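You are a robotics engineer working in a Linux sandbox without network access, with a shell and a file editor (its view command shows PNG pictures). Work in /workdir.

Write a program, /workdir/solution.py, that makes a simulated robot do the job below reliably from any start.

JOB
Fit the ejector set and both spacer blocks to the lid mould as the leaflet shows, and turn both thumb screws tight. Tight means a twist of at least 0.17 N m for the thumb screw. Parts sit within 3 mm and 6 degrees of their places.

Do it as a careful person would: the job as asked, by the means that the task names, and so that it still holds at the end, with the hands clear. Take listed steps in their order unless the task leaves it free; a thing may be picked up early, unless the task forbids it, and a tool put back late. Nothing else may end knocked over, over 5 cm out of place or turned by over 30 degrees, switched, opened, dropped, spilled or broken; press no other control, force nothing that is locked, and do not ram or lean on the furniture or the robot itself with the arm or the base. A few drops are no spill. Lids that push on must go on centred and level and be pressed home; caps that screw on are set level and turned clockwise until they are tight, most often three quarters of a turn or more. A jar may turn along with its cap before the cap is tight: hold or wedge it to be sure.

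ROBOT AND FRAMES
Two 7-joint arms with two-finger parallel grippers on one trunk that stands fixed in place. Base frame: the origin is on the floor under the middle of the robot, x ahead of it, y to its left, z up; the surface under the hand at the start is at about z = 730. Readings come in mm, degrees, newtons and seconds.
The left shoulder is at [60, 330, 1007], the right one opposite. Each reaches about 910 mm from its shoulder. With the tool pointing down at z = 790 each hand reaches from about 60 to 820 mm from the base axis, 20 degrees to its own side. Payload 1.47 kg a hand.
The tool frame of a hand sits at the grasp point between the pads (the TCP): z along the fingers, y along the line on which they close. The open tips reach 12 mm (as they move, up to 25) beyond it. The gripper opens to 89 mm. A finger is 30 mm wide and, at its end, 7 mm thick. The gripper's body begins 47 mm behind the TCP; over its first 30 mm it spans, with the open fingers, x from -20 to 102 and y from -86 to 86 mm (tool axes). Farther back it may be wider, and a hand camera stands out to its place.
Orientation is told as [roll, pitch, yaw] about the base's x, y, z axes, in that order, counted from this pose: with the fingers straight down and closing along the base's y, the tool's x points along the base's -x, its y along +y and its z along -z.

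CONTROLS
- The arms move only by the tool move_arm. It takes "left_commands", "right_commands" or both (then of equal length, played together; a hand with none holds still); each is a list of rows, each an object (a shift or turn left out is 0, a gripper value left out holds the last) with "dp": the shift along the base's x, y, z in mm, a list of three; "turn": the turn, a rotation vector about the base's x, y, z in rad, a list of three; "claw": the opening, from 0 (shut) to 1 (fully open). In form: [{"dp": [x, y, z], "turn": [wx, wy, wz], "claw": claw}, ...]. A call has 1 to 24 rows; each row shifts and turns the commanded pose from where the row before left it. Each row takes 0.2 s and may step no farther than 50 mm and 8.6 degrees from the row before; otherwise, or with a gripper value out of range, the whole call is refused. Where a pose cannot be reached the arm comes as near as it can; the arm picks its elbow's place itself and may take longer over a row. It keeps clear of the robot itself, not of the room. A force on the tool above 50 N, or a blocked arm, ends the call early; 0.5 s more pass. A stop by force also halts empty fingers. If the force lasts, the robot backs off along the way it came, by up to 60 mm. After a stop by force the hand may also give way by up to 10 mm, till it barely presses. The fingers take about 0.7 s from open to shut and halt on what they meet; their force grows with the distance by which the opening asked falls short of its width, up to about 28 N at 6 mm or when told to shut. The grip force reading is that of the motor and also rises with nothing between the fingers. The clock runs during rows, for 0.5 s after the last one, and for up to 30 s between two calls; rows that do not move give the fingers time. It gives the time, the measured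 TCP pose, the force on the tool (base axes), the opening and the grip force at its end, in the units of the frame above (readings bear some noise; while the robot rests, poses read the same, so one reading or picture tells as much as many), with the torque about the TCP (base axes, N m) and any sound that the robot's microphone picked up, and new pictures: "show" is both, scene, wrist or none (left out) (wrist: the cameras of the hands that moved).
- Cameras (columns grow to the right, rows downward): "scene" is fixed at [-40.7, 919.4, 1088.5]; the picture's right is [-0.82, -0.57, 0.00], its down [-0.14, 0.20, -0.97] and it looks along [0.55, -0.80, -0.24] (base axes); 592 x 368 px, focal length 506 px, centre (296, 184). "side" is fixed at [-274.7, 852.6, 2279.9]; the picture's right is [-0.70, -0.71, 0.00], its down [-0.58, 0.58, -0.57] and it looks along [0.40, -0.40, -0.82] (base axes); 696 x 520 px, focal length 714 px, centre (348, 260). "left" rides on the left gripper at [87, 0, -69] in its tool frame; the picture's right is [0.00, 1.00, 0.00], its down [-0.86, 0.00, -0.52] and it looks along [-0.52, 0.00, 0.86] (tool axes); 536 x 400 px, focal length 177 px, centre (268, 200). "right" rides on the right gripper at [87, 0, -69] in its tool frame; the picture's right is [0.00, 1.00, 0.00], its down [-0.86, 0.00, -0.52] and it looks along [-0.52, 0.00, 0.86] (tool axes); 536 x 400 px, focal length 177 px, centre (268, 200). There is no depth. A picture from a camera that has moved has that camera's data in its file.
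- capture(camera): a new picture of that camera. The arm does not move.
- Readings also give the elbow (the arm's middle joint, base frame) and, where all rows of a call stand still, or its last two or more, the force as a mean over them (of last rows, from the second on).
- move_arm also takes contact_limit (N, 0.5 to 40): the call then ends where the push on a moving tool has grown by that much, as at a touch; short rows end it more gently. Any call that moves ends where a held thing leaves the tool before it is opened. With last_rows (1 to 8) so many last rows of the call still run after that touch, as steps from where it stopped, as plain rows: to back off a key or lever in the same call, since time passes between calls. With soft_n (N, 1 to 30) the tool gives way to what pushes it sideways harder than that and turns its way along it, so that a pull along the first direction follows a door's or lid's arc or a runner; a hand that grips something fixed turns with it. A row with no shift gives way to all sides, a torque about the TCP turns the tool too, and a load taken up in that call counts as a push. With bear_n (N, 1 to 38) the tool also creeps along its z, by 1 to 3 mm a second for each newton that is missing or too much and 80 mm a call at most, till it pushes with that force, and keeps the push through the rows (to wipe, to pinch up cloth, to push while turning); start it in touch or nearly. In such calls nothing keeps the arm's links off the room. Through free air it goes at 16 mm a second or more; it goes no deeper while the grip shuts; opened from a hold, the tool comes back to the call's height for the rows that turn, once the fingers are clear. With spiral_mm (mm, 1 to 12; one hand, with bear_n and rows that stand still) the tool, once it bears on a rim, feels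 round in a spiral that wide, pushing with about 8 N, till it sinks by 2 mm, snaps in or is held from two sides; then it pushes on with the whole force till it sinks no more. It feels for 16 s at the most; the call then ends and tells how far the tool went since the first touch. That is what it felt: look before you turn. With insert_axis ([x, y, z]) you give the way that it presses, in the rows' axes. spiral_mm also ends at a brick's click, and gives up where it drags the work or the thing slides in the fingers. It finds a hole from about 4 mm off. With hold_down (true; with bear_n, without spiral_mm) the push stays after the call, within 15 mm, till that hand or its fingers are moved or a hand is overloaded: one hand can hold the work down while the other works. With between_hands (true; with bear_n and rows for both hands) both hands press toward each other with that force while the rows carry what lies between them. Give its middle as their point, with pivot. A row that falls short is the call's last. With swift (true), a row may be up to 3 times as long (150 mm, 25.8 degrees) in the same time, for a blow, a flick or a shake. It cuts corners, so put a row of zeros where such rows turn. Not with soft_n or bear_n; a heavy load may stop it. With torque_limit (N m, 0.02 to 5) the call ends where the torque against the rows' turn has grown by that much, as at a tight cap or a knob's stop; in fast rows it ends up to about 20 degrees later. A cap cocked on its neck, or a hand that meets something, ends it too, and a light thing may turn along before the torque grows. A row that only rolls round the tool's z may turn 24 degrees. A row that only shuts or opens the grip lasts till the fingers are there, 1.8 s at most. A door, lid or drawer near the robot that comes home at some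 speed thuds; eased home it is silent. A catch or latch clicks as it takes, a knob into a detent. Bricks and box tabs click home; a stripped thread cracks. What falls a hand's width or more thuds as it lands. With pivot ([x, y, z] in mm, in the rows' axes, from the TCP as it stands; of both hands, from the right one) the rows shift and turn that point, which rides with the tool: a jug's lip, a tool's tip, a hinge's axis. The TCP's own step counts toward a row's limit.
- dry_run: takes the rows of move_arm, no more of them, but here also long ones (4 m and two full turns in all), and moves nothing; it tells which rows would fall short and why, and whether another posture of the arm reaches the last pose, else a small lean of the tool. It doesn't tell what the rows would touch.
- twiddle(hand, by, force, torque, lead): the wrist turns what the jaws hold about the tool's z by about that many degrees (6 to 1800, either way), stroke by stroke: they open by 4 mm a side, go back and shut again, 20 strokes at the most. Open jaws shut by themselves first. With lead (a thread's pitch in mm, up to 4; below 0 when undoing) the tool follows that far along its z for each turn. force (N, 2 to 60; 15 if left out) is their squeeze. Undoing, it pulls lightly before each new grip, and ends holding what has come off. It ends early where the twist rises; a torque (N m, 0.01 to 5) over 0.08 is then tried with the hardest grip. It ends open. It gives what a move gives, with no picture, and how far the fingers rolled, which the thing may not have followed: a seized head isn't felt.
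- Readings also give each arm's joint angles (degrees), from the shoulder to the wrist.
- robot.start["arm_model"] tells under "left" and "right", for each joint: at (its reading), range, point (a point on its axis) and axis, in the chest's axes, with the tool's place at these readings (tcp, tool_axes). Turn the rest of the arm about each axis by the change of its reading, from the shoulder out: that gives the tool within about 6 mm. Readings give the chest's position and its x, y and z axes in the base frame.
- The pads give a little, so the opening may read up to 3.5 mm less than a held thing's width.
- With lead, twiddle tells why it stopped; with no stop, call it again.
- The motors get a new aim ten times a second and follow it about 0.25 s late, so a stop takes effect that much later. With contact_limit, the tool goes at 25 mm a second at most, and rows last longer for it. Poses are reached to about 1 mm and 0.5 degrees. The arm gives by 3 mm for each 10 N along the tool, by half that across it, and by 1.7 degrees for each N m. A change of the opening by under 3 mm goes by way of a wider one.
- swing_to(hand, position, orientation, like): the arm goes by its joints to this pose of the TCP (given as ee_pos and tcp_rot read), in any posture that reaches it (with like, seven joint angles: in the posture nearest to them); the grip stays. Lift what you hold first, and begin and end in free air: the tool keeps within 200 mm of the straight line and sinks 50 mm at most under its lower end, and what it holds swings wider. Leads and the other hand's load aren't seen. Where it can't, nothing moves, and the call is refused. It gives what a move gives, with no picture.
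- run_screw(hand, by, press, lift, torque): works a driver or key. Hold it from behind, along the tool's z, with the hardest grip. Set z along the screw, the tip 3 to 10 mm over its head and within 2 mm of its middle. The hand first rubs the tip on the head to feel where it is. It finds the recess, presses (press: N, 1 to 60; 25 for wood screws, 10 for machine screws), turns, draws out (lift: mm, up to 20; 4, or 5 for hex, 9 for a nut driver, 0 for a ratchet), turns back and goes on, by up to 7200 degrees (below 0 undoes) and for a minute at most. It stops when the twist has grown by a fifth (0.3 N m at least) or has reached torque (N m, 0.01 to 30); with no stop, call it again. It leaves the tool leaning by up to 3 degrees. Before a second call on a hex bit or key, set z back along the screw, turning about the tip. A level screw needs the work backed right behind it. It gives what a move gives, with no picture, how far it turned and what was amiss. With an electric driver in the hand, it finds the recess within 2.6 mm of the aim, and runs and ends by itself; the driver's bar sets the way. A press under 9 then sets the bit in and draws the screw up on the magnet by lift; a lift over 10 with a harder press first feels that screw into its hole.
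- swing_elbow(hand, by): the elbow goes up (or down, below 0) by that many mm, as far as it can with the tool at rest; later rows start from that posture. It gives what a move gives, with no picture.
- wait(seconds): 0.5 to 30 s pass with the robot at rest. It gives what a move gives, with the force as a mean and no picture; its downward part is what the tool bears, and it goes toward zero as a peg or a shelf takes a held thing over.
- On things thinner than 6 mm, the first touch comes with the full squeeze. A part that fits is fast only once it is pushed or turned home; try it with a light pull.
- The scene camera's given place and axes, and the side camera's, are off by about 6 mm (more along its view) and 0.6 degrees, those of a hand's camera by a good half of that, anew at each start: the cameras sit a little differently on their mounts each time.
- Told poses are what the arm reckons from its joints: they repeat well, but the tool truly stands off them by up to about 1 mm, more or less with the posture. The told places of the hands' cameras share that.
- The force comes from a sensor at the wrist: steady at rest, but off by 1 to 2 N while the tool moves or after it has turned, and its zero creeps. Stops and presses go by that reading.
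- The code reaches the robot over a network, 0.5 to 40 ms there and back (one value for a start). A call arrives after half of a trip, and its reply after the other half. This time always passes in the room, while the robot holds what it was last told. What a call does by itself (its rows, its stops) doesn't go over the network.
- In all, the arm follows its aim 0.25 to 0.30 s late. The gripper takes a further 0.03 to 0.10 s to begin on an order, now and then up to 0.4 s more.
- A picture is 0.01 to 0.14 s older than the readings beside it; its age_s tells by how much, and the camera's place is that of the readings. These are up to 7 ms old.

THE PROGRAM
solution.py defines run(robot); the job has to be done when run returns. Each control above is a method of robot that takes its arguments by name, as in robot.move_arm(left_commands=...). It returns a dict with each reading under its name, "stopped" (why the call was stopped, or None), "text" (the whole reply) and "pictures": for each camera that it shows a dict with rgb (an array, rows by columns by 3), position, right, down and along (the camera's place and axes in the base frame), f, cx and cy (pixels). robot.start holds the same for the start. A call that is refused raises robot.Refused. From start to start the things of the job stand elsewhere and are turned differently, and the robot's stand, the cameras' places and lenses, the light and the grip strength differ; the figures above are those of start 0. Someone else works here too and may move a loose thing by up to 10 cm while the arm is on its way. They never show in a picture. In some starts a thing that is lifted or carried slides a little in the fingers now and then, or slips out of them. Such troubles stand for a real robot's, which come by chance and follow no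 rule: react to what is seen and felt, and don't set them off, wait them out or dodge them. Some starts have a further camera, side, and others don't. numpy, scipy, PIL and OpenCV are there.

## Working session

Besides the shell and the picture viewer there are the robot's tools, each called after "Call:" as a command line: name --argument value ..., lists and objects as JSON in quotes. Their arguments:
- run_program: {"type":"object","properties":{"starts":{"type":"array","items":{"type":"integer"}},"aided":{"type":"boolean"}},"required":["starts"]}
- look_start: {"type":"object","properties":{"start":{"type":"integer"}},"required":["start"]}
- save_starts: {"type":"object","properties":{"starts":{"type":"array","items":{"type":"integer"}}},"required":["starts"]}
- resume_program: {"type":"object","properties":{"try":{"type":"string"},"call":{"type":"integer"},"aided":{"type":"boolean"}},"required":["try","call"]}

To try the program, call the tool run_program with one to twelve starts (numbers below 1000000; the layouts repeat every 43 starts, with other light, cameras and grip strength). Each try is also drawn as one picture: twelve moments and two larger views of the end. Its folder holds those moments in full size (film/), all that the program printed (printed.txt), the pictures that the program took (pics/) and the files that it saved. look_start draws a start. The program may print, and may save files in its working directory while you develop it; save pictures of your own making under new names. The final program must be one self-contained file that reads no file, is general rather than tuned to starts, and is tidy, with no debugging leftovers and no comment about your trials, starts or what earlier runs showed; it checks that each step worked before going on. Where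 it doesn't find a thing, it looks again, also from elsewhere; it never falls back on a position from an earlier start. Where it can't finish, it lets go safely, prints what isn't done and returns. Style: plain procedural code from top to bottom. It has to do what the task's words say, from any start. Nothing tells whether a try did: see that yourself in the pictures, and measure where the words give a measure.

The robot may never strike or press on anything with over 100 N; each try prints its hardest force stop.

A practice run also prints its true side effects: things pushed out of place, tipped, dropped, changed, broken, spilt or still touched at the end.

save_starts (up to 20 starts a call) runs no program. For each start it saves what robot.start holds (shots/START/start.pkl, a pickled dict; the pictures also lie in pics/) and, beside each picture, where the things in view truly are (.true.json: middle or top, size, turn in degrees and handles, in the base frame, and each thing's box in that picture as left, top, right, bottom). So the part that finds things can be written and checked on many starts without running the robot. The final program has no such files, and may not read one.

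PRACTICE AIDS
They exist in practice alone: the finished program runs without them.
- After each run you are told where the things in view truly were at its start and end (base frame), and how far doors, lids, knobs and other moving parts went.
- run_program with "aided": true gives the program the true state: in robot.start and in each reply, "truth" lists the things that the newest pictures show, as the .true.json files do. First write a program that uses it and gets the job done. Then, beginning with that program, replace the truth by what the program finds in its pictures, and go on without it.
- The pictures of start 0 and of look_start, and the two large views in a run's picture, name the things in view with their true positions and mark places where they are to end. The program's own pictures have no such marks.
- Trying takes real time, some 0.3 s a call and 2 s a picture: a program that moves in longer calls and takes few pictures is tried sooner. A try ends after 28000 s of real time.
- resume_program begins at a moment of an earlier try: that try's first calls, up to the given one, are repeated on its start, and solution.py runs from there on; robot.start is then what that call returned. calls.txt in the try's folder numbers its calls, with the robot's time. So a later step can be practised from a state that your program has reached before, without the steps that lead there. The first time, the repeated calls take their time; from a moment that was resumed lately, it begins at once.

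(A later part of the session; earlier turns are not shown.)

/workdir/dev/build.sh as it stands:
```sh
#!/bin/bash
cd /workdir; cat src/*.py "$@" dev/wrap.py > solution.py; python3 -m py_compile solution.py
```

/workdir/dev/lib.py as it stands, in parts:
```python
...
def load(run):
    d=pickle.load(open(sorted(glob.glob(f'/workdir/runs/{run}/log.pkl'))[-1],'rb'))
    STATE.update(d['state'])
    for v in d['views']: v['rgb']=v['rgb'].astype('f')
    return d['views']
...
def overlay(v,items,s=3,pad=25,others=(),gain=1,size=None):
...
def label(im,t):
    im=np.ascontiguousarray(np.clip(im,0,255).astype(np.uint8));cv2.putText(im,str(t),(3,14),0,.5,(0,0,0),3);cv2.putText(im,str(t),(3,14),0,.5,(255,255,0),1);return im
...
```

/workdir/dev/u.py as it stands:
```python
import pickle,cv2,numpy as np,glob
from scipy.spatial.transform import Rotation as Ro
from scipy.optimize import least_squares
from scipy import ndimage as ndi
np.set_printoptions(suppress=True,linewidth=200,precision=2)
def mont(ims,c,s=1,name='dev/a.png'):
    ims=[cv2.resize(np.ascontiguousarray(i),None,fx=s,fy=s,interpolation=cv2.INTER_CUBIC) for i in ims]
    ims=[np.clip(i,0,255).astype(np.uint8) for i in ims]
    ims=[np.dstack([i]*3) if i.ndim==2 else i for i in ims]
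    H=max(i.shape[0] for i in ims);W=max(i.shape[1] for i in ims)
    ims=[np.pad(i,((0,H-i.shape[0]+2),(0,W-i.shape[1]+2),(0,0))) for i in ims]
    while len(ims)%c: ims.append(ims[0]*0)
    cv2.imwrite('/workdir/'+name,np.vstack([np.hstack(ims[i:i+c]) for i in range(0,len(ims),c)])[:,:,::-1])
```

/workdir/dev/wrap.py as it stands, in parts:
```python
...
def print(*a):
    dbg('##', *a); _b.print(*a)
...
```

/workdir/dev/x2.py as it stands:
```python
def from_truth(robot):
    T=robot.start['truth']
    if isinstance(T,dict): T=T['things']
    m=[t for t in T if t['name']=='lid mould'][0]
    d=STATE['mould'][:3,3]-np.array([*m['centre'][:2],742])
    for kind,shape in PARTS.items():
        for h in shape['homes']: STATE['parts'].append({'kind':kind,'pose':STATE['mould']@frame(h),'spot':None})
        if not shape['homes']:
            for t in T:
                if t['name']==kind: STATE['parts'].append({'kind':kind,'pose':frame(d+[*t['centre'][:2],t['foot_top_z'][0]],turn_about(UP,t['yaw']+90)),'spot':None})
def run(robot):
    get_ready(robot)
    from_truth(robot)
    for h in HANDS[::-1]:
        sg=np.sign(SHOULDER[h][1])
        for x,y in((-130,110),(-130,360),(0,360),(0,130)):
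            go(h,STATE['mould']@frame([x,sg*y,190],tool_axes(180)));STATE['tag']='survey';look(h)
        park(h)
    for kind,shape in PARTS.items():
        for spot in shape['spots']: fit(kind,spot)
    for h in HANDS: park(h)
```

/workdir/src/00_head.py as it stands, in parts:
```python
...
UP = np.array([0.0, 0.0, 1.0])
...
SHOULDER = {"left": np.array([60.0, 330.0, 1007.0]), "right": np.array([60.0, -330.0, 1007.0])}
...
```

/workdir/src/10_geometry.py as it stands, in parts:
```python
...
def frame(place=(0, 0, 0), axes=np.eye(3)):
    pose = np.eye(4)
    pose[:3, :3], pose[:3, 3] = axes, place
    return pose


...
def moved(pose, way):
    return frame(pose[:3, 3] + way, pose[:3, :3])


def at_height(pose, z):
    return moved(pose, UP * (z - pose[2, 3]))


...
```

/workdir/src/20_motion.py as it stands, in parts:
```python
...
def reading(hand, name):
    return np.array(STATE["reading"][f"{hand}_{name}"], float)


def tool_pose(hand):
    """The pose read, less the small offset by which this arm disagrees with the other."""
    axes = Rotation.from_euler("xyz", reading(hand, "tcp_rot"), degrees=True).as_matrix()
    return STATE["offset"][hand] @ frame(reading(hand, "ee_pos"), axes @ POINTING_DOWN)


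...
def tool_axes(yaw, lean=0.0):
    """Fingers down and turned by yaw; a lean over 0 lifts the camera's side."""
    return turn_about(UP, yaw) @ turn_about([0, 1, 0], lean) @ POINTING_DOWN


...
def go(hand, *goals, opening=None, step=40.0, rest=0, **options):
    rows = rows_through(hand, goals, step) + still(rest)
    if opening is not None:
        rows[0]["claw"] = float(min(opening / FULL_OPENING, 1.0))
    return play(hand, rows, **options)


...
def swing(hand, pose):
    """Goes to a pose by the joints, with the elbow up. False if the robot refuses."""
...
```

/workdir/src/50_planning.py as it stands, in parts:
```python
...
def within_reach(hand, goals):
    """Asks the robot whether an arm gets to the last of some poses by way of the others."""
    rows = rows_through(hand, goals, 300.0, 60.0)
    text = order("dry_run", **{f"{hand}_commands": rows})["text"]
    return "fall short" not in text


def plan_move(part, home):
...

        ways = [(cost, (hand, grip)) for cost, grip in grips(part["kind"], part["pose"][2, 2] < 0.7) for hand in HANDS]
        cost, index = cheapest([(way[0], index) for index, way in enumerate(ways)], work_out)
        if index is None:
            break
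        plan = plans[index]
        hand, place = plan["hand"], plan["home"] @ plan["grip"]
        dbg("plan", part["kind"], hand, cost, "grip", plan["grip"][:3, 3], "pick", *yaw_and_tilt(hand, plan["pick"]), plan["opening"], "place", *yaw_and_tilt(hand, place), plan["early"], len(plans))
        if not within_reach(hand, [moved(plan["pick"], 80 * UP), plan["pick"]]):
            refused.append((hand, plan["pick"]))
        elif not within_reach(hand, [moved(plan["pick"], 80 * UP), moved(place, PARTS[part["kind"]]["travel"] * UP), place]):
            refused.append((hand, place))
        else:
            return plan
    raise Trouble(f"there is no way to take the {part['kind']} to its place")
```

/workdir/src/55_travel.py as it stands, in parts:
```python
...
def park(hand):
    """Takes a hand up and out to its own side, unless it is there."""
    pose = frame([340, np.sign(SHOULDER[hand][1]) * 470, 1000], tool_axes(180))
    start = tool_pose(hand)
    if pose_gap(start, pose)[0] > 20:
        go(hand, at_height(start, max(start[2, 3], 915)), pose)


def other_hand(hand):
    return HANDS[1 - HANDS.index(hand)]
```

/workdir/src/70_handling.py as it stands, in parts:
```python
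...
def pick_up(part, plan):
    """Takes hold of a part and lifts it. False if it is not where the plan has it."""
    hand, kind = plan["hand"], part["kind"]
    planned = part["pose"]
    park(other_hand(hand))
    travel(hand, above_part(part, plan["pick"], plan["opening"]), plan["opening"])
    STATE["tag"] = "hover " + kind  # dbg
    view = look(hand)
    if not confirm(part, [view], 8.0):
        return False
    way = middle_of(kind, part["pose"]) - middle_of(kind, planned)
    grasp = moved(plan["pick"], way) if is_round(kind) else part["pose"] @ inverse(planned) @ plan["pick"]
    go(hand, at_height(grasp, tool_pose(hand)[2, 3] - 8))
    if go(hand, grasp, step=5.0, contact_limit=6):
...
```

```bash
cd /workdir && grep -v '^[0-9]' runs/008_start38/log.txt | grep -v 'view [0-9]* *\(survey\)\?$' | grep -v 'view.*\(around\|gripped\| in \|hover\|held\)'| cut -c1-170 | head -130; tail -1 runs/008_start38/log.txt
cat > dev/marks.py <<'E'
exec(open('/workdir/dev/lib.py').read())
V=load(sys.argv[1]);ims=[]
for i,v in enumerate(V):
    if len(sys.argv)>2 and not any((a==str(i)) if a.isdigit() else a in (v['tag'] or '') for a in sys.argv[2:]): continue
    for k,a,b,o in v.get('marks',[]):
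        try: ims.append(label(overlay(v,[(k,a,Rd),(k,b,G)],others=o,gain=1.4,size=260,pad=12),f"{i} {v['tag']}"))
        except Exception as e: print(i,e)
mont(ims,min(7,len(ims)))
E
python3 dev/marks.py 008_start38
```

```text
calib left 48 [1.24, -3.24, 3.96, -0.01, 0.24, 0.35, 2.1, -0.66, -0.11, 0.08] 0.1 [498.1, 5.34, 741.89] 0.08
calib right 47 [2.73, -2.42, 0.97, 0.4, 0.12, 0.14, 0.51, -0.87, 0.71, -0.13] 0.08 [498.62, 4.47, 742.6] -0.06
===== guide pillar (0, 78)
plan guide pillar right 1.22 grip [0.0, 0.0, 70.92] pick 195.08 [0.0, -0.0, 0.0] 36 place 225.08 [0.0, -0.0, 0.0] 0 2
confirm guide pillar 0.72 [-0.05, 0.07, -0.01] top [0.04, 0.18, -0.01] turn 0.12
hold [0.67, 0.66] [-0.29, 0.14, -0.03] [-0.13, -0.16, -0.0]
engage [0.0, 0.0, 0.0] [-0.13, -0.02, -0.0] depth 6.78 False
push 0.12 [-0.2, 0.05, -0.0] False
   view 31 after guide pillar ([498.0, 83.0, 807.0], -60.0, 0)
confirm guide pillar 0.87 [-0.06, 0.0, -0.01] top [0.1, 0.01, -0.01] turn 0.13
===== guide pillar (0, -78)
plan guide pillar right 0.18 grip [0.0, 0.0, 70.92] pick 195.08 [0.0, -0.0, 0.0] 36 place 210.08 [0.0, -0.0, 0.0] 0 2
confirm guide pillar 0.77 [-0.03, 0.09, -0.0] top [-0.16, 0.16, -0.0] turn 0.12
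hold [0.81, 0.82] [-0.14, -0.09, -0.01] [0.11, -0.11, -0.0]
engage [0.0, 0.0, 0.0] [-0.41, -0.34, 0.0] depth 5.99 False
push 0.41 [-0.15, 0.5, 0.0] False
   view 37 after guide pillar ([498.0, -73.0, 807.0], -75.0, 0)
confirm guide pillar 0.72 [-0.05, 0.07, -0.01] top [0.02, -0.49, -0.01] turn 0.47
===== spring sleeve (0, 78)
plan spring sleeve left 1.11 grip [0.0, 0.0, 28.88] pick 149.0 [0.0, -0.0, 0.0] 49 place 150.08 [0.0, -0.0, 0.0] 0 2
confirm spring sleeve 0.69 [-0.2, -0.04, -0.19] top [-0.21, -0.05, -0.19] turn 0.04
entry [[0.1, 0.01, -0.01]]
hold [0.54, 0.57] [-0.35, 0.04, -0.02] [0.03, 0.62, -0.0]
engage [0.0, 0.0, 0.0] [-0.65, -0.11, 0.0] depth 6.37 False
push -0.57 [0.6, 0.71, 0.0] False
   view 43 after spring sleeve ([497.0, 83.0, 804.0], -89.0, 0)
confirm spring sleeve 0.68 [-0.91, -0.1, -0.07] top [-0.9, -0.11, -0.07] turn 0.04
confirm guide pillar 0.67 [0.11, 0.07, -0.0] top [-0.52, -0.15, -0.01] turn 0.54
===== spring sleeve (0, -78)
plan spring sleeve right 1.2 grip [0.0, 0.0, 28.88] pick 178.0 [0.0, -0.0, 0.0] 49 place 210.08 [0.0, -0.0, 0.0] 0 2
confirm spring sleeve 0.63 [0.29, 0.1, -0.13] top [0.28, 0.1, -0.13] turn 0.03
entry [[0.02, -0.49, -0.01]]
hold [0.71, 0.8] [-0.44, 0.04, -0.01] [-0.05, 0.43, -0.0]
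engage [0.0, 0.0, 0.0] [0.35, -0.25, 0.0] depth 6.62 False
push -0.32 [0.29, -0.03, 0.0] False
   view 49 after spring sleeve ([498.0, -73.0, 804.0], -120.0, 0)
confirm spring sleeve 0.7 [-0.58, -0.42, -0.08] top [-0.57, -0.42, -0.08] turn 0.03
confirm guide pillar 0.5 [0.02, -0.07, -0.0] top [0.16, -0.02, -0.0] turn 0.12
===== pin plate (0, 0)
plan pin plate left 1.22 grip [0.0, 0.0, 19.42] pick 90.08 [0.0, -0.0, 0.0] 68 place 90.08 [0.0, -0.0, 0.0] 0 1
plan pin plate left 2.92 grip [0.0, 0.0, 19.42] pick 90.08 [0.0, -0.0, 0.0] 68 place 270.08 [0.0, -0.0, 0.0] 0 5
plan pin plate left 4.0 grip [0.0, 5.03, 24.76] pick 90.08 [-0.26, -0.0, 0.0] 68 place 90.08 [-0.26, -0.0, 0.0] 0 3
confirm pin plate 0.73 [0.19, -0.1, 0.07] top [0.19, -0.08, 0.07] turn 0.18
entry [[-0.42, -0.13, -0.01], [0.18, -0.51, -0.02]]
hold [0.66, 0.66] [0.33, 0.06, 0.1] [0.02, -0.18, -0.01]
engage [0.0, 0.0, 0.0] [-0.26, 0.65, 0.2] depth 6.13 False
push 0.17 [-0.58, -0.48, 0.5] False
   view 55 after pin plate ([498.0, 5.0, 819.0], -90.0, 0)
confirm pin plate 0.55 [-0.19, -0.66, 0.23] top [-0.19, -0.66, 0.23] turn 0.36
confirm guide pillar 0.51 [0.06, 0.02, -0.01] top [-0.56, -0.22, -0.02] turn 0.54
confirm guide pillar 0.66 [0.02, -0.05, 0.01] top [-0.14, 0.41, 0.01] turn 0.4
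===== ejector pin (26, -48)
plan ejector pin left 5.09 grip [0.0, 0.0, 86.86] pick 150.08 [0.0, -0.0, 0.0] 34 place 135.08 [0.0, -0.0, 0.0] 14 20
confirm ejector pin 0.63 [-0.05, -0.04, -0.03] top [0.35, -0.03, -0.03] turn 0.32
entry [[0.12, -0.5, 4.21]]
hold [0.71, 0.71] [-0.1, 0.03, 0.02] [-0.02, -0.05, 0.0]
engage [0.0, 0.0, 0.0] [-0.12, -0.16, 0.0] depth 6.24 False
push -1.64 [-0.48, 0.33, 0.0] False
   view 61 after ejector pin ([524.0, -43.0, 788.0], -104.0, 0)
confirm ejector pin 0.9 [-0.02, 0.08, 0.0] top [0.12, -0.66, -0.0] turn 0.6
===== ejector pin (26, 48)
plan ejector pin left 4.47 grip [0.0, 0.0, 86.86] pick 165.08 [0.0, -0.0, 0.0] 34 place 135.08 [0.0, -0.0, 0.0] 14 14
confirm ejector pin 0.77 [-0.16, -0.12, -0.03] top [0.84, -0.69, -0.04] turn 0.91
entry [[-0.49, -0.5, 4.24]]
hold [0.72, 0.75] [-0.29, 0.19, 0.07] [-0.13, -0.41, -0.0]
engage [0.0, 0.0, 0.0] [0.19, -0.86, -0.0] depth 6.41 False
push -2.01 [0.26, -0.23, -0.0] False
   view 67 after ejector pin ([524.0, 53.0, 788.0], -123.0, 0)
confirm ejector pin 0.9 [0.03, 0.06, 0.01] top [-0.45, -0.48, 0.0] turn 0.58
===== ejector pin (-26, -48)
plan ejector pin left 5.1 grip [0.0, 0.0, 86.86] pick 180.08 [0.0, -0.0, 0.0] 34 place 135.08 [0.0, -0.0, 0.0] 14 20
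confirm ejector pin 0.76 [-0.04, -0.07, -0.03] top [0.36, -0.13, -0.03] turn 0.32
entry [[0.12, -0.83, 4.22]]
hold [0.67, 0.67] [0.08, 0.17, 0.04] [-0.13, -0.0, -0.0]
engage [0.0, 0.0, 0.0] [-0.1, -0.49, -0.0] depth 6.87 False
push -0.87 [-0.27, 0.36, -0.0] False
   view 73 after ejector pin ([472.0, -43.0, 788.0], -135.0, 0)
confirm ejector pin 0.92 [-0.0, 0.09, 0.01] top [-0.1, -0.69, 0.0] turn 0.63
===== ejector pin (-26, 48)
plan ejector pin left 4.48 grip [0.0, 0.0, 86.86] pick 180.08 [0.0, -0.0, 0.0] 34 place 135.08 [0.0, -0.0, 0.0] 14 11
confirm ejector pin 0.76 [-0.13, -0.1, -0.03] top [1.07, -0.48, -0.04] turn 1.01
entry [[-0.49, -0.83, 4.25]]
hold [0.5, 0.51] [0.12, -0.38, 0.01] [0.27, 0.1, 0.0]
engage [0.0, 0.0, 0.0] [-0.11, -0.34, 0.0] depth 6.34 False
push -1.74 [0.42, 0.25, 0.0] False
   view 79 after ejector pin ([472.0, 53.0, 788.0], -119.0, 0)
confirm ejector pin 0.9 [0.04, 0.07, 0.01] top [-0.54, -0.55, 0.0] turn 0.68
===== back plate (0, 0)
plan back plate right 4.84 grip [0.0, 0.0, 24.92] pick 270.08 [0.0, -0.0, 0.0] 68 place 270.08 [0.0, -0.0, 0.0] 0 3
plan back plate right 6.58 grip [0.0, 0.0, 24.92] pick 270.08 [0.0, -0.0, 0.0] 68 place 90.08 [0.0, -0.0, 0.0] 0 3
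Traceback (most recent call last):
  File "solution.py", line 1130, in run
    _run(robot)
    ~~~~^^^^^^^
  File "solution.py", line 1084, in run
    for spot in shape['spots']: fit(kind,spot)
                                ~~~^^^^^^^^^^^
  File "solution.py", line 1040, in fit
    plan = plan_move(part, home)
  File "solution.py", line 786, in plan_move
    raise Trouble(f"there is no way to take the {part['kind']} to its place")
<run_path>.Trouble: there is no way to take the back plate to its place

real 256.21 cpu 11.81
real 256.21 cpu 11.81
```

View /workdir/dev/a.png

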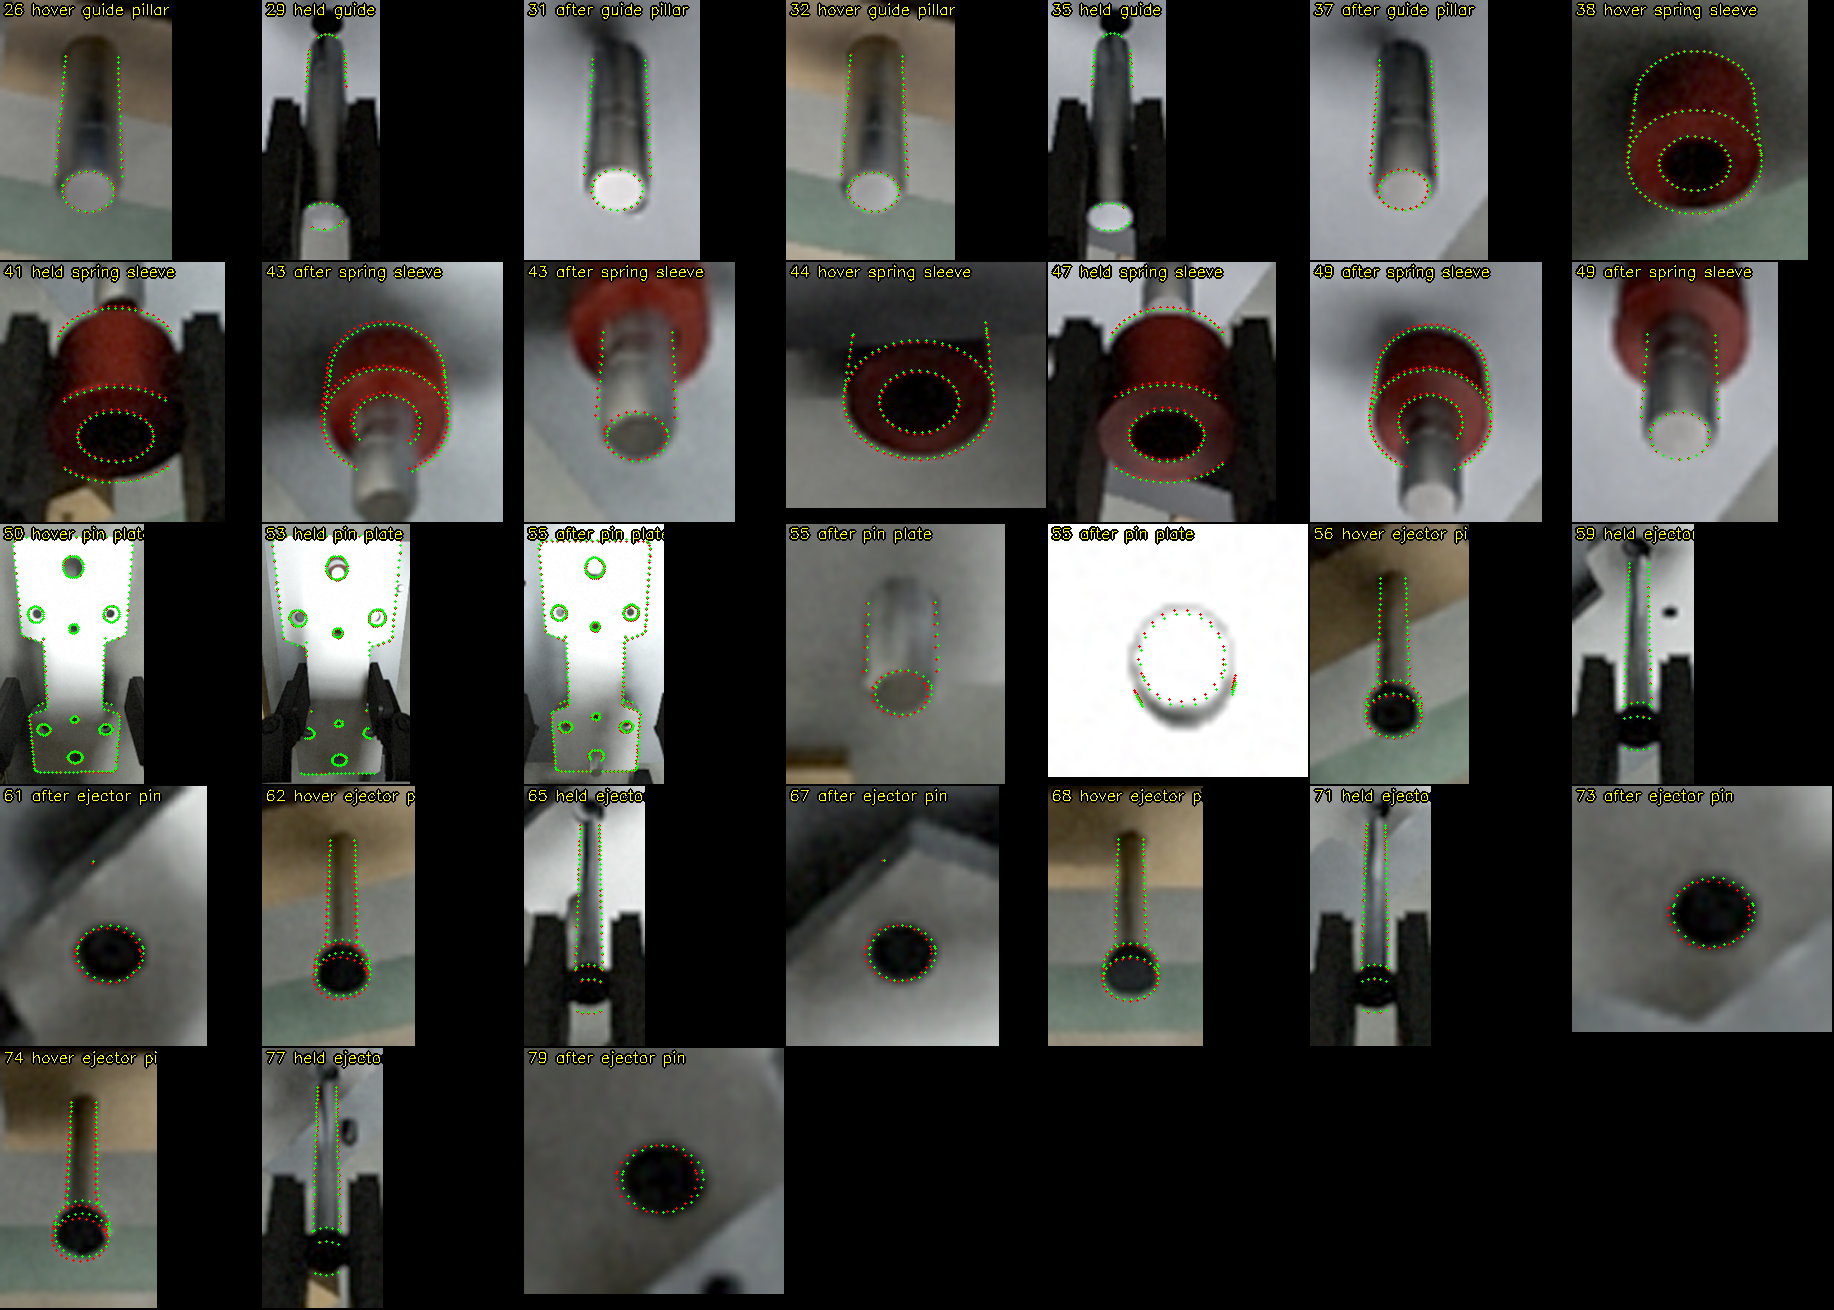

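```bash
cd /workdir && grep 'dry_run' runs/008_start38/log.txt | grep -v 'every row'; cat > dev/t.py <<'E'
exec(open('/workdir/dev/lib.py').read())
d=pickle.load(open('runs/008_start38/log.pkl','rb'))
for i,(n,kw,r) in enumerate(d['calls']):
    if n=='dry_run' and 'short' in r['text']: print(i,r['text']); print([(np.round(x['dp']).tolist(),np.round(np.degrees(x['turn'])).tolist()) for x in list(kw.values())[0]])
    if 'left_joint angles' in r and (i%14==0 or i>280): print(i,r['left_joint angles'],r['right_joint angles'])
E
python3 dev/t.py
```

```text
156 dry_run left hand would fall short: row 3, 4 (row 3: the arm would meet the other arm; short by 10.0 mm and 0.0 degrees; no clear posture reaches the last pose from here; it does with the tool turned by [0.0, -15.0, 0.0] degrees about the base axes)
158 dry_run left hand would fall short: row 5, 6 (row 5: the arm would meet the other arm; short by 7.0 mm and 5.0 degrees; no clear posture reaches the last pose from here; it does with the tool turned by [0.0, 15.0, 0.0] degrees about the base axes)
284 dry_run right hand would fall short: row 3, 4 (row 3: the arm would meet the other arm; short by 27.0 mm and 0.0 degrees; no clear posture reaches the last pose from here; it does with the tool turned by [0.0, 15.0, 0.0] degrees about the base axes)
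286 dry_run right hand would fall short: row 5, 6 (row 5: the arm would meet the other arm; short by 25.0 mm and 17.0 degrees; no clear posture reaches the last pose from here; it does with the tool turned by [0.0, 15.0, 0.0] degrees about the base axes)
0 [26.6, 0.1, -7.1, 109.8, 0.0, 70.1, 19.3] [47.5, -17.3, -10.2, 118.3, -3.1, 78.8, -141.6]
14 [27.8, 12.3, 8.4, 118.9, -2.6, 49.0, -7.2] [7.8, -37.1, -27.7, 140.3, -16.9, 74.2, -9.9]
28 [28.9, -46.1, -41.9, 138.8, -29.3, 80.5, 2.4] [43.4, 25.2, -4.1, 101.0, 2.2, 53.9, 128.3]
42 [28.9, -46.1, -41.9, 138.8, -29.3, 80.5, 2.4] [5.1, -3.3, -8.3, 126.4, -0.5, 57.2, -2.8]
70 [31.0, -48.4, -43.1, 139.2, -31.1, 81.6, 4.2] [32.4, 31.4, 13.3, 90.9, -7.9, 58.6, 3.2]
84 [31.0, -48.4, -43.1, 139.2, -31.1, 81.6, 4.2] [17.9, -23.0, 0.1, 160.1, 0.4, 43.0, 2.5]
98 [31.0, -48.4, -43.1, 139.2, -31.1, 81.5, 4.2] [23.7, 14.9, 7.0, 117.2, -2.6, 47.9, 2.2]
112 [68.5, -1.8, -31.3, 158.5, -2.9, 22.8, 9.2] [-3.6, -34.2, -18.7, 140.6, -11.1, 72.4, -16.0]
126 [63.9, 13.8, -36.4, 115.9, 10.1, 53.7, -7.6] [-3.7, -34.2, -18.7, 140.6, -11.0, 72.5, -16.0]
140 [32.3, -48.6, -44.1, 138.7, -31.5, 82.0, 4.6] [19.3, -14.5, 19.2, 147.9, 6.7, 46.2, 35.5]
155 left hand would fall short: row 3, 4 (row 3: the arm would meet the other arm; short by 10.0 mm and 0.0 degrees; no clear posture reaches the last pose from here; it does with the tool turned by [0.0, -15.0, 0.0] degrees about the base axes)
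[([104.0, -97.0, -75.0], [0.0, -0.0, -45.0]), ([104.0, -97.0, -75.0], [0.0, -0.0, -45.0]), ([-50.0, -270.0, 11.0], [0.0, 0.0, 0.0]), ([0.0, -0.0, -28.0], [0.0, 0.0, 0.0])]
157 left hand would fall short: row 5, 6 (row 5: the arm would meet the other arm; short by 7.0 mm and 5.0 degrees; no clear posture reaches the last pose from here; it does with the tool turned by [0.0, 15.0, 0.0] degrees about the base axes)
[([104.0, -97.0, -75.0], [0.0, -0.0, -45.0]), ([104.0, -97.0, -75.0], [0.0, -0.0, -45.0]), ([-17.0, -90.0, 4.0], [0.0, 0.0, 60.0]), ([-17.0, -90.0, 4.0], [0.0, 0.0, 60.0]), ([-17.0, -90.0, 4.0], [0.0, 0.0, 60.0]), ([0.0, -0.0, -28.0], [0.0, 0.0, 0.0])]
168 [113.1, -50.8, -107.1, 121.0, -45.0, 50.2, -59.2] [-10.5, -33.1, -13.3, 140.7, -7.6, 71.9, -19.2]
182 [145.4, -41.1, -103.4, 114.4, -37.3, 50.2, -31.6] [-10.5, -33.1, -13.3, 140.7, -7.6, 71.9, -19.2]
196 [78.1, 37.4, -52.7, 88.0, 30.8, 70.0, -24.8] [-10.5, -33.1, -13.3, 140.7, -7.6, 71.9, -19.2]
210 [148.7, 35.6, -130.6, 159.2, 34.5, 51.2, -26.0] [-10.5, -33.1, -13.3, 140.7, -7.6, 71.9, -19.2]
224 [158.1, -30.5, -117.8, 104.3, -30.0, 63.7, 5.8] [-10.5, -33.1, -13.3, 140.7, -7.6, 71.9, -19.2]
238 [140.2, 32.4, -128.5, 162.4, 36.4, 45.5, -20.4] [-10.5, -33.1, -13.3, 140.7, -7.6, 71.9, -19.2]
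252 [88.4, 36.3, -54.7, 104.2, 34.8, 57.8, -25.6] [-10.5, -33.1, -13.3, 140.6, -7.6, 71.9, -19.2]
266 [136.8, 36.4, -137.2, 161.1, 31.5, 51.6, -27.4] [-10.5, -33.1, -13.3, 140.6, -7.6, 71.9, -19.2]
280 [92.6, 21.1, -63.6, 116.6, 23.0, 56.3, -27.4] [-10.5, -33.1, -13.3, 140.6, -7.6, 71.9, -19.2]
281 [92.6, 21.1, -63.6, 116.6, 23.0, 56.3, -27.4] [-10.5, -33.1, -13.3, 140.6, -7.6, 71.9, -19.2]
283 right hand would fall short: row 3, 4 (row 3: the arm would meet the other arm; short by 27.0 mm and 0.0 degrees; no clear posture reaches the last pose from here; it does with the tool turned by [0.0, 15.0, 0.0] degrees about the base axes)
[([104.0, 103.0, -72.0], [0.0, 0.0, 45.0]), ([104.0, 103.0, -72.0], [0.0, 0.0, 45.0]), ([-50.0, 270.0, 11.0], [0.0, 0.0, 0.0]), ([0.0, -0.0, -18.0], [0.0, 0.0, 0.0])]
285 right hand would fall short: row 5, 6 (row 5: the arm would meet the other arm; short by 25.0 mm and 17.0 degrees; no clear posture reaches the last pose from here; it does with the tool turned by [0.0, 15.0, 0.0] degrees about the base axes)
[([104.0, 103.0, -72.0], [0.0, 0.0, 45.0]), ([104.0, 103.0, -72.0], [0.0, 0.0, 45.0]), ([-17.0, 90.0, 4.0], [0.0, 0.0, -60.0]), ([-17.0, 90.0, 4.0], [0.0, 0.0, -60.0]), ([-17.0, 90.0, 4.0], [0.0, 0.0, -60.0]), ([0.0, -0.0, -18.0], [0.0, 0.0, 0.0])]
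```

```bash
cd /workdir && python3 - <<'E'
p='src/50_planning.py';s=open(p).read()
s=s.replace('''        if not within_reach(hand, [moved(plan["pick"], 80 * UP), plan["pick"]]):''','''        take_turn(hand)
        if not within_reach(hand, [moved(plan["pick"], 80 * UP), plan["pick"]]):''')
open(p,'w').write(s)
p='src/55_travel.py';s=open(p).read()
s+='''def take_turn(hand):
    """Parks the other hand, and brings this arm's elbow back up if it has strayed."""
    park(other_hand(hand))
    if abs(reading(hand, "joint angles")[2]) > 60:
        start = tool_pose(hand)
        go(hand, at_height(start, max(start[2, 3], 950)))
        swing(hand, frame([470, np.sign(SHOULDER[hand][1]) * 250, 980], tool_axes(180)))


'''
open(p,'w').write(s)
p='src/70_handling.py';s=open(p).read()
s=s.replace("    park(other_hand(hand))\n","")
open(p,'w').write(s)
E
dev/build.sh dev/x2.py
```

```text
(no output)
```

Call:
run_program --starts '[38,3,4,5,6,7]' --aided true

```text
start 38: the program ran to its end; ended at 782 s after 409 calls; force stops 0; side effects: none; picture: runs/009_start38/film.png
truly, at the start (base frame, mm): pin plate middle [548.0, 275.0, 756.0], turned -90.0 degrees; back plate middle [548.0, -265.0, 756.0], turned -90.0 degrees; guide pillar middle [343.0, -187.0, 777.0], turned -90.0 degrees; spring sleeve middle [338.0, -108.0, 752.0], turned -152.0 degrees; spacer block middle [438.0, 275.0, 766.0], turned -92.0 degrees; guide pillar middle [343.0, -237.0, 777.0], turned -90.0 degrees; spring sleeve middle [319.0, 130.0, 752.0], turned -76.0 degrees; spacer block middle [383.0, -157.0, 766.0], turned -87.0 degrees; ejector pin middle [343.0, 344.0, 778.0], turned -90.0 degrees; ejector pin middle [343.0, 298.0, 778.0], turned -90.0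 degrees; ejector pin middle [343.0, 252.0, 778.0], turned -90.0 degrees; ejector pin middle [343.0, 206.0, 778.0], turned -90.0 degrees; thumb screw middle [343.0, -289.0, 768.0], turned -90.0 degrees; thumb screw middle [343.0, -343.0, 768.0], turned -90.0 degrees; lid mould middle [498.0, 5.0, 774.0], turned -90.0 degrees; mould kit board middle [458.0, 5.0, 748.0], turned -90.0 degrees
truly, at the end (base frame, mm): pin plate middle [497.0, 5.0, 819.0], turned -91.0 degrees; back plate middle [498.0, 5.0, 829.0], turned -91.0 degrees; guide pillar middle [498.0, 83.0, 807.0], turned -52.0 degrees; spring sleeve middle [497.0, -73.0, 804.0], turned -122.0 degrees; spacer block middle [436.0, 6.0, 818.0], turned -90.0 degrees; guide pillar middle [497.0, -73.0, 807.0], turned -76.0 degrees; spring sleeve middle [499.0, 83.0, 804.0], turned -76.0 degrees; spacer block middle [560.0, 5.0, 818.0], turned -90.0 degrees; ejector pin middle [473.0, 53.0, 788.0], turned -137.0 degrees; ejector pin middle [471.0, -43.0, 788.0], turned -135.0 degrees; ejector pin middle [525.0, 53.0, 788.0], turned -90.0 degrees; ejector pin middle [524.0, -43.0, 788.0], turned -77.0 degrees; thumb screw middle [498.0, 43.0, 838.0], turned 60.0 degrees; thumb screw middle [497.0, -33.0, 838.0], turned 88.0 degrees; reject base with a missing corner middle [170.0, 710.0, 861.0], turned 98.0 degrees; ribbed case lid middle [20.0, 740.0, 864.0], turned -7.0 degrees

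start 3: the program ran to its end; ended at 826 s after 414 calls; force stops 0; side effects: none; picture: runs/009_start3/film.png
truly, at the start (base frame, mm): pin plate middle [648.0, 275.0, 756.0], turned -90.0 degrees; back plate middle [648.0, -265.0, 756.0], turned -90.0 degrees; guide pillar middle [443.0, -187.0, 777.0], turned -90.0 degrees; spring sleeve middle [582.0, 273.0, 752.0], turned -77.0 degrees; spacer block middle [499.0, 293.0, 766.0], turned 101.0 degrees; guide pillar middle [443.0, -237.0, 777.0], turned -90.0 degrees; spring sleeve middle [495.0, -359.0, 752.0], turned 26.0 degrees; spacer block middle [543.0, -323.0, 766.0], turned 88.0 degrees; ejector pin middle [443.0, 344.0, 778.0], turned -90.0 degrees; ejector pin middle [443.0, 298.0, 778.0], turned -90.0 degrees; ejector pin middle [443.0, 252.0, 778.0], turned -90.0 degrees; ejector pin middle [443.0, 206.0, 778.0], turned -90.0 degrees; thumb screw middle [443.0, -289.0, 768.0], turned -90.0 degrees; thumb screw middle [443.0, -343.0, 768.0], turned -90.0 degrees; lid mould middle [598.0, 5.0, 774.0], turned -90.0 degrees; mould kit board middle [558.0, 5.0, 748.0], turned -90.0 degrees
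truly, at the end (base frame, mm): pin plate middle [597.0, 5.0, 819.0], turned -90.0 degrees; back plate middle [597.0, 5.0, 829.0], turned -90.0 degrees; guide pillar middle [598.0, 83.0, 807.0], turned -60.0 degrees; spring sleeve middle [598.0, 83.0, 804.0], turned -106.0 degrees; spacer block middle [660.0, 6.0, 818.0], turned 90.0 degrees; guide pillar middle [598.0, -73.0, 807.0], turned -75.0 degrees; spring sleeve middle [597.0, -73.0, 804.0], turned 59.0 degrees; spacer block middle [536.0, 6.0, 818.0], turned 90.0 degrees; ejector pin middle [572.0, 53.0, 788.0], turned -131.0 degrees; ejector pin middle [571.0, -43.0, 788.0], turned -140.0 degrees; ejector pin middle [624.0, 53.0, 788.0], turned -119.0 degrees; ejector pin middle [623.0, -43.0, 788.0], turned -119.0 degrees; thumb screw middle [598.0, 43.0, 838.0], turned 48.0 degrees; thumb screw middle [597.0, -33.0, 838.0], turned 98.0 degrees; reject base with a missing corner middle [270.0, 710.0, 861.0], turned 98.0 degrees; ribbed case lid middle [120.0, 740.0, 864.0], turned -7.0 degrees

start 4: the program ran to its end; ended at 409 s after 285 calls; force stops 0; side effects: none; picture: runs/009_start4/film.png
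truly, at the start (base frame, mm): pin plate middle [498.0, 375.0, 756.0], turned -90.0 degrees; back plate middle [498.0, -165.0, 756.0], turned -90.0 degrees; guide pillar middle [293.0, -87.0, 777.0], turned -90.0 degrees; spring sleeve middle [252.0, 18.0, 752.0], turned 106.0 degrees; spacer block middle [343.0, 525.0, 766.0], turned -146.0 degrees; guide pillar middle [293.0, -137.0, 777.0], turned -90.0 degrees; spring sleeve middle [217.0, -99.0, 740.0], turned -95.0 degrees; spacer block middle [388.0, -165.0, 766.0], turned -88.0 degrees; ejector pin middle [293.0, 444.0, 778.0], turned -90.0 degrees; ejector pin middle [293.0, 398.0, 778.0], turned -90.0 degrees; ejector pin middle [293.0, 352.0, 778.0], turned -90.0 degrees; ejector pin middle [293.0, 306.0, 778.0], turned -90.0 degrees; thumb screw middle [293.0, -189.0, 768.0], turned -90.0 degrees; thumb screw middle [293.0, -243.0, 768.0], turned -90.0 degrees; lid mould middle [448.0, 105.0, 774.0], turned -90.0 degrees; mould kit board middle [408.0, 105.0, 748.0], turned -90.0 degrees
truly, at the end (base frame, mm): pin plate middle [448.0, 105.0, 819.0], turned 90.0 degrees; back plate middle [499.0, -165.0, 756.0], turned -91.0 degrees; guide pillar middle [448.0, 183.0, 807.0], turned -45.0 degrees; spring sleeve middle [448.0, 183.0, 804.0], turned 149.0 degrees; spacer block middle [343.0, 525.0, 766.0], turned -146.0 degrees; guide pillar middle [448.0, 27.0, 807.0], turned -90.0 degrees; spring sleeve middle [449.0, 27.0, 804.0], turned -44.0 degrees; spacer block middle [388.0, -165.0, 766.0], turned -88.0 degrees; ejector pin middle [423.0, 152.0, 788.0], turned -132.0 degrees; ejector pin middle [423.0, 56.0, 788.0], turned -135.0 degrees; ejector pin middle [474.0, 153.0, 788.0], turned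 -107.0 degrees; ejector pin middle [475.0, 57.0, 788.0], turned -138.0 degrees; thumb screw middle [293.0, -189.0, 768.0], turned -90.0 degrees; thumb screw middle [293.0, -243.0, 768.0], turned -90.0 degrees; lid mould middle [448.0, 105.0, 774.0], turned -90.0 degrees; mould kit board middle [408.0, 105.0, 748.0], turned -90.0 degrees
Traceback (most recent call last):
  File "solution.py", line 1139, in run
    _run(robot)
    ~~~~^^^^^^^
  File "solution.py", line 1093, in run
    for spot in shape['spots']: fit(kind,spot)
                                ~~~^^^^^^^^^^^
  File "solution.py", line 1050, in fit
    if not pick_up(part, plan):
           ~~~~~~~^^^^^^^^^^^^
  File "solution.py", line 904, in pick_up
    raise Trouble(f"the {kind} did not come up")
<run_path>.Trouble: the back plate did not come up

start 5: the program ran to its end; ended at 848 s after 466 calls; force stops 0; side effects: none; picture: runs/009_start5/film.png
truly, at the start (base frame, mm): pin plate middle [548.0, 375.0, 756.0], turned -90.0 degrees; back plate middle [548.0, -165.0, 756.0], turned -90.0 degrees; guide pillar middle [343.0, -87.0, 777.0], turned -90.0 degrees; spring sleeve middle [313.0, 9.0, 752.0], turned 31.0 degrees; spacer block middle [392.0, 510.0, 766.0], turned -167.0 degrees; guide pillar middle [343.0, -137.0, 777.0], turned -90.0 degrees; spring sleeve middle [313.0, 71.0, 752.0], turned 15.0 degrees; spacer block middle [306.0, -214.0, 766.0], turned 90.0 degrees; ejector pin middle [343.0, 444.0, 778.0], turned -90.0 degrees; ejector pin middle [343.0, 398.0, 778.0], turned -90.0 degrees; ejector pin middle [343.0, 352.0, 778.0], turned -90.0 degrees; ejector pin middle [343.0, 306.0, 778.0], turned -90.0 degrees; thumb screw middle [343.0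, -189.0, 768.0], turned -90.0 degrees; thumb screw middle [343.0, -243.0, 768.0], turned -90.0 degrees; lid mould middle [498.0, 105.0, 774.0], turned -90.0 degrees; mould kit board middle [458.0, 105.0, 748.0], turned -90.0 degrees
truly, at the end (base frame, mm): pin plate middle [498.0, 105.0, 819.0], turned 89.0 degrees; back plate middle [498.0, 105.0, 829.0], turned -92.0 degrees; guide pillar middle [499.0, 183.0, 807.0], turned -45.0 degrees; spring sleeve middle [497.0, 27.0, 804.0], turned 59.0 degrees; spacer block middle [436.0, 105.0, 818.0], turned 90.0 degrees; guide pillar middle [497.0, 27.0, 807.0], turned -45.0 degrees; spring sleeve middle [499.0, 183.0, 804.0], turned 46.0 degrees; spacer block middle [560.0, 105.0, 818.0], turned 90.0 degrees; ejector pin middle [473.0, 154.0, 788.0], turned -151.0 degrees; ejector pin middle [472.0, 58.0, 788.0], turned -151.0 degrees; ejector pin middle [525.0, 153.0, 788.0], turned -105.0 degrees; ejector pin middle [523.0, 57.0, 788.0], turned -106.0 degrees; thumb screw middle [499.0, 143.0, 838.0], turned 109.0 degrees; thumb screw middle [497.0, 67.0, 838.0], turned 110.0 degrees

start 6: the program ran to its end; ended at 811 s after 417 calls; force stops 0; side effects: none; picture: runs/009_start6/film.png
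truly, at the start (base frame, mm): pin plate middle [598.0, 375.0, 756.0], turned -90.0 degrees; back plate middle [598.0, -165.0, 756.0], turned -90.0 degrees; guide pillar middle [393.0, -87.0, 777.0], turned -90.0 degrees; spring sleeve middle [406.0, -16.0, 752.0], turned 149.0 degrees; spacer block middle [452.0, 485.0, 766.0], turned -95.0 degrees; guide pillar middle [393.0, -137.0, 777.0], turned -90.0 degrees; spring sleeve middle [436.0, 295.0, 752.0], turned 171.0 degrees; spacer block middle [433.0, -325.0, 766.0], turned 20.0 degrees; ejector pin middle [393.0, 444.0, 778.0], turned -90.0 degrees; ejector pin middle [393.0, 398.0, 778.0], turned -90.0 degrees; ejector pin middle [393.0, 352.0, 778.0], turned -90.0 degrees; ejector pin middle [393.0, 306.0, 778.0], turned -90.0 degrees; thumb screw middle [393.0, -189.0, 768.0], turned -90.0 degrees; thumb screw middle [393.0, -243.0, 768.0], turned -90.0 degrees; lid mould middle [548.0, 105.0, 774.0], turned -90.0 degrees; mould kit board middle [508.0, 105.0, 748.0], turned -90.0 degrees
truly, at the end (base frame, mm): pin plate middle [549.0, 105.0, 819.0], turned 90.0 degrees; back plate middle [549.0, 106.0, 829.0], turned -90.0 degrees; guide pillar middle [549.0, 183.0, 807.0], turned -64.0 degrees; spring sleeve middle [549.0, 27.0, 804.0], turned 166.0 degrees; spacer block middle [610.0, 105.0, 818.0], turned 90.0 degrees; guide pillar middle [548.0, 27.0, 807.0], turned -89.0 degrees; spring sleeve middle [548.0, 183.0, 804.0], turned 166.0 degrees; spacer block middle [486.0, 105.0, 818.0], turned 90.0 degrees; ejector pin middle [523.0, 153.0, 788.0], turned -105.0 degrees; ejector pin middle [523.0, 57.0, 788.0], turned -119.0 degrees; ejector pin middle [575.0, 153.0, 788.0], turned -111.0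 degrees; ejector pin middle [575.0, 57.0, 788.0], turned -105.0 degrees; thumb screw middle [549.0, 143.0, 838.0], turned 111.0 degrees; thumb screw middle [549.0, 67.0, 838.0], turned 92.0 degrees

start 7: the program ran to its end; ended at 450 s after 312 calls; force stops 0; side effects: none; picture: runs/009_start7/film.png
truly, at the start (base frame, mm): pin plate middle [598.0, 175.0, 756.0], turned -90.0 degrees; back plate middle [598.0, -365.0, 756.0], turned -90.0 degrees; guide pillar middle [393.0, -287.0, 777.0], turned -90.0 degrees; spring sleeve middle [324.0, -32.0, 740.0], turned -151.0 degrees; spacer block middle [436.0, 248.0, 766.0], turned -91.0 degrees; guide pillar middle [393.0, -337.0, 777.0], turned -90.0 degrees; spring sleeve middle [384.0, -56.0, 752.0], turned -100.0 degrees; spacer block middle [447.0, -418.0, 766.0], turned 87.0 degrees; ejector pin middle [393.0, 244.0, 778.0], turned -90.0 degrees; ejector pin middle [393.0, 198.0, 778.0], turned -90.0 degrees; ejector pin middle [393.0, 152.0, 778.0], turned -90.0 degrees; ejector pin middle [393.0, 106.0, 778.0], turned -90.0 degrees; thumb screw middle [393.0, -389.0, 768.0], turned -90.0 degrees; thumb screw middle [393.0, -443.0, 768.0], turned -90.0 degrees; lid mould middle [548.0, -95.0, 774.0], turned -90.0 degrees; mould kit board middle [508.0, -95.0, 748.0], turned -90.0 degrees
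truly, at the end (base frame, mm): pin plate middle [548.0, -95.0, 819.0], turned -90.0 degrees; back plate middle [548.0, -95.0, 829.0], turned 90.0 degrees; guide pillar middle [548.0, -17.0, 807.0], turned -60.0 degrees; spring sleeve middle [549.0, -173.0, 804.0], turned -135.0 degrees; spacer block middle [436.0, 248.0, 766.0], turned -91.0 degrees; guide pillar middle [548.0, -173.0, 807.0], turned -86.0 degrees; spring sleeve middle [548.0, -16.0, 804.0], turned -105.0 degrees; spacer block middle [447.0, -418.0, 766.0], turned 87.0 degrees; ejector pin middle [521.0, -47.0, 788.0], turned -105.0 degrees; ejector pin middle [522.0, -143.0, 788.0], turned -122.0 degrees; ejector pin middle [574.0, -46.0, 788.0], turned -107.0 degrees; ejector pin middle [574.0, -143.0, 788.0], turned -121.0 degrees; thumb screw middle [479.0, -231.0, 755.0], turned -48.0 degrees; thumb screw middle [393.0, -443.0, 768.0], turned -90.0 degrees; lid mould middle [548.0, -95.0, 774.0], turned -90.0 degrees; mould kit board middle [508.0, -95.0, 748.0], turned -90.0 degrees
                            ~~~^^^^^^^^^^^
  File "solution.py", line 1052, in fit
    put_in_place(part, plan)
    ~~~~~~~~~~~~^^^^^^^^^^^^
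  File "solution.py", line 1023, in put_in_place
    travel(hand, moved(entry, 14 * UP) @ inverse(part["in hand"]))
    ~~~~~~^^^^^^^^^^^^^^^^^^^^^^^^^^^^^^^^^^^^^^^^^^^^^^^^^^^^^^^^
  File "solution.py", line 822, in travel
    raise Trouble(f"the {hand} arm was stopped on its way: {stopped}")
<run_path>.Trouble: the right arm was stopped on its way: stopped in row 11 (right hand): the held thing left the tool; the commanded pose is now the measured one
```

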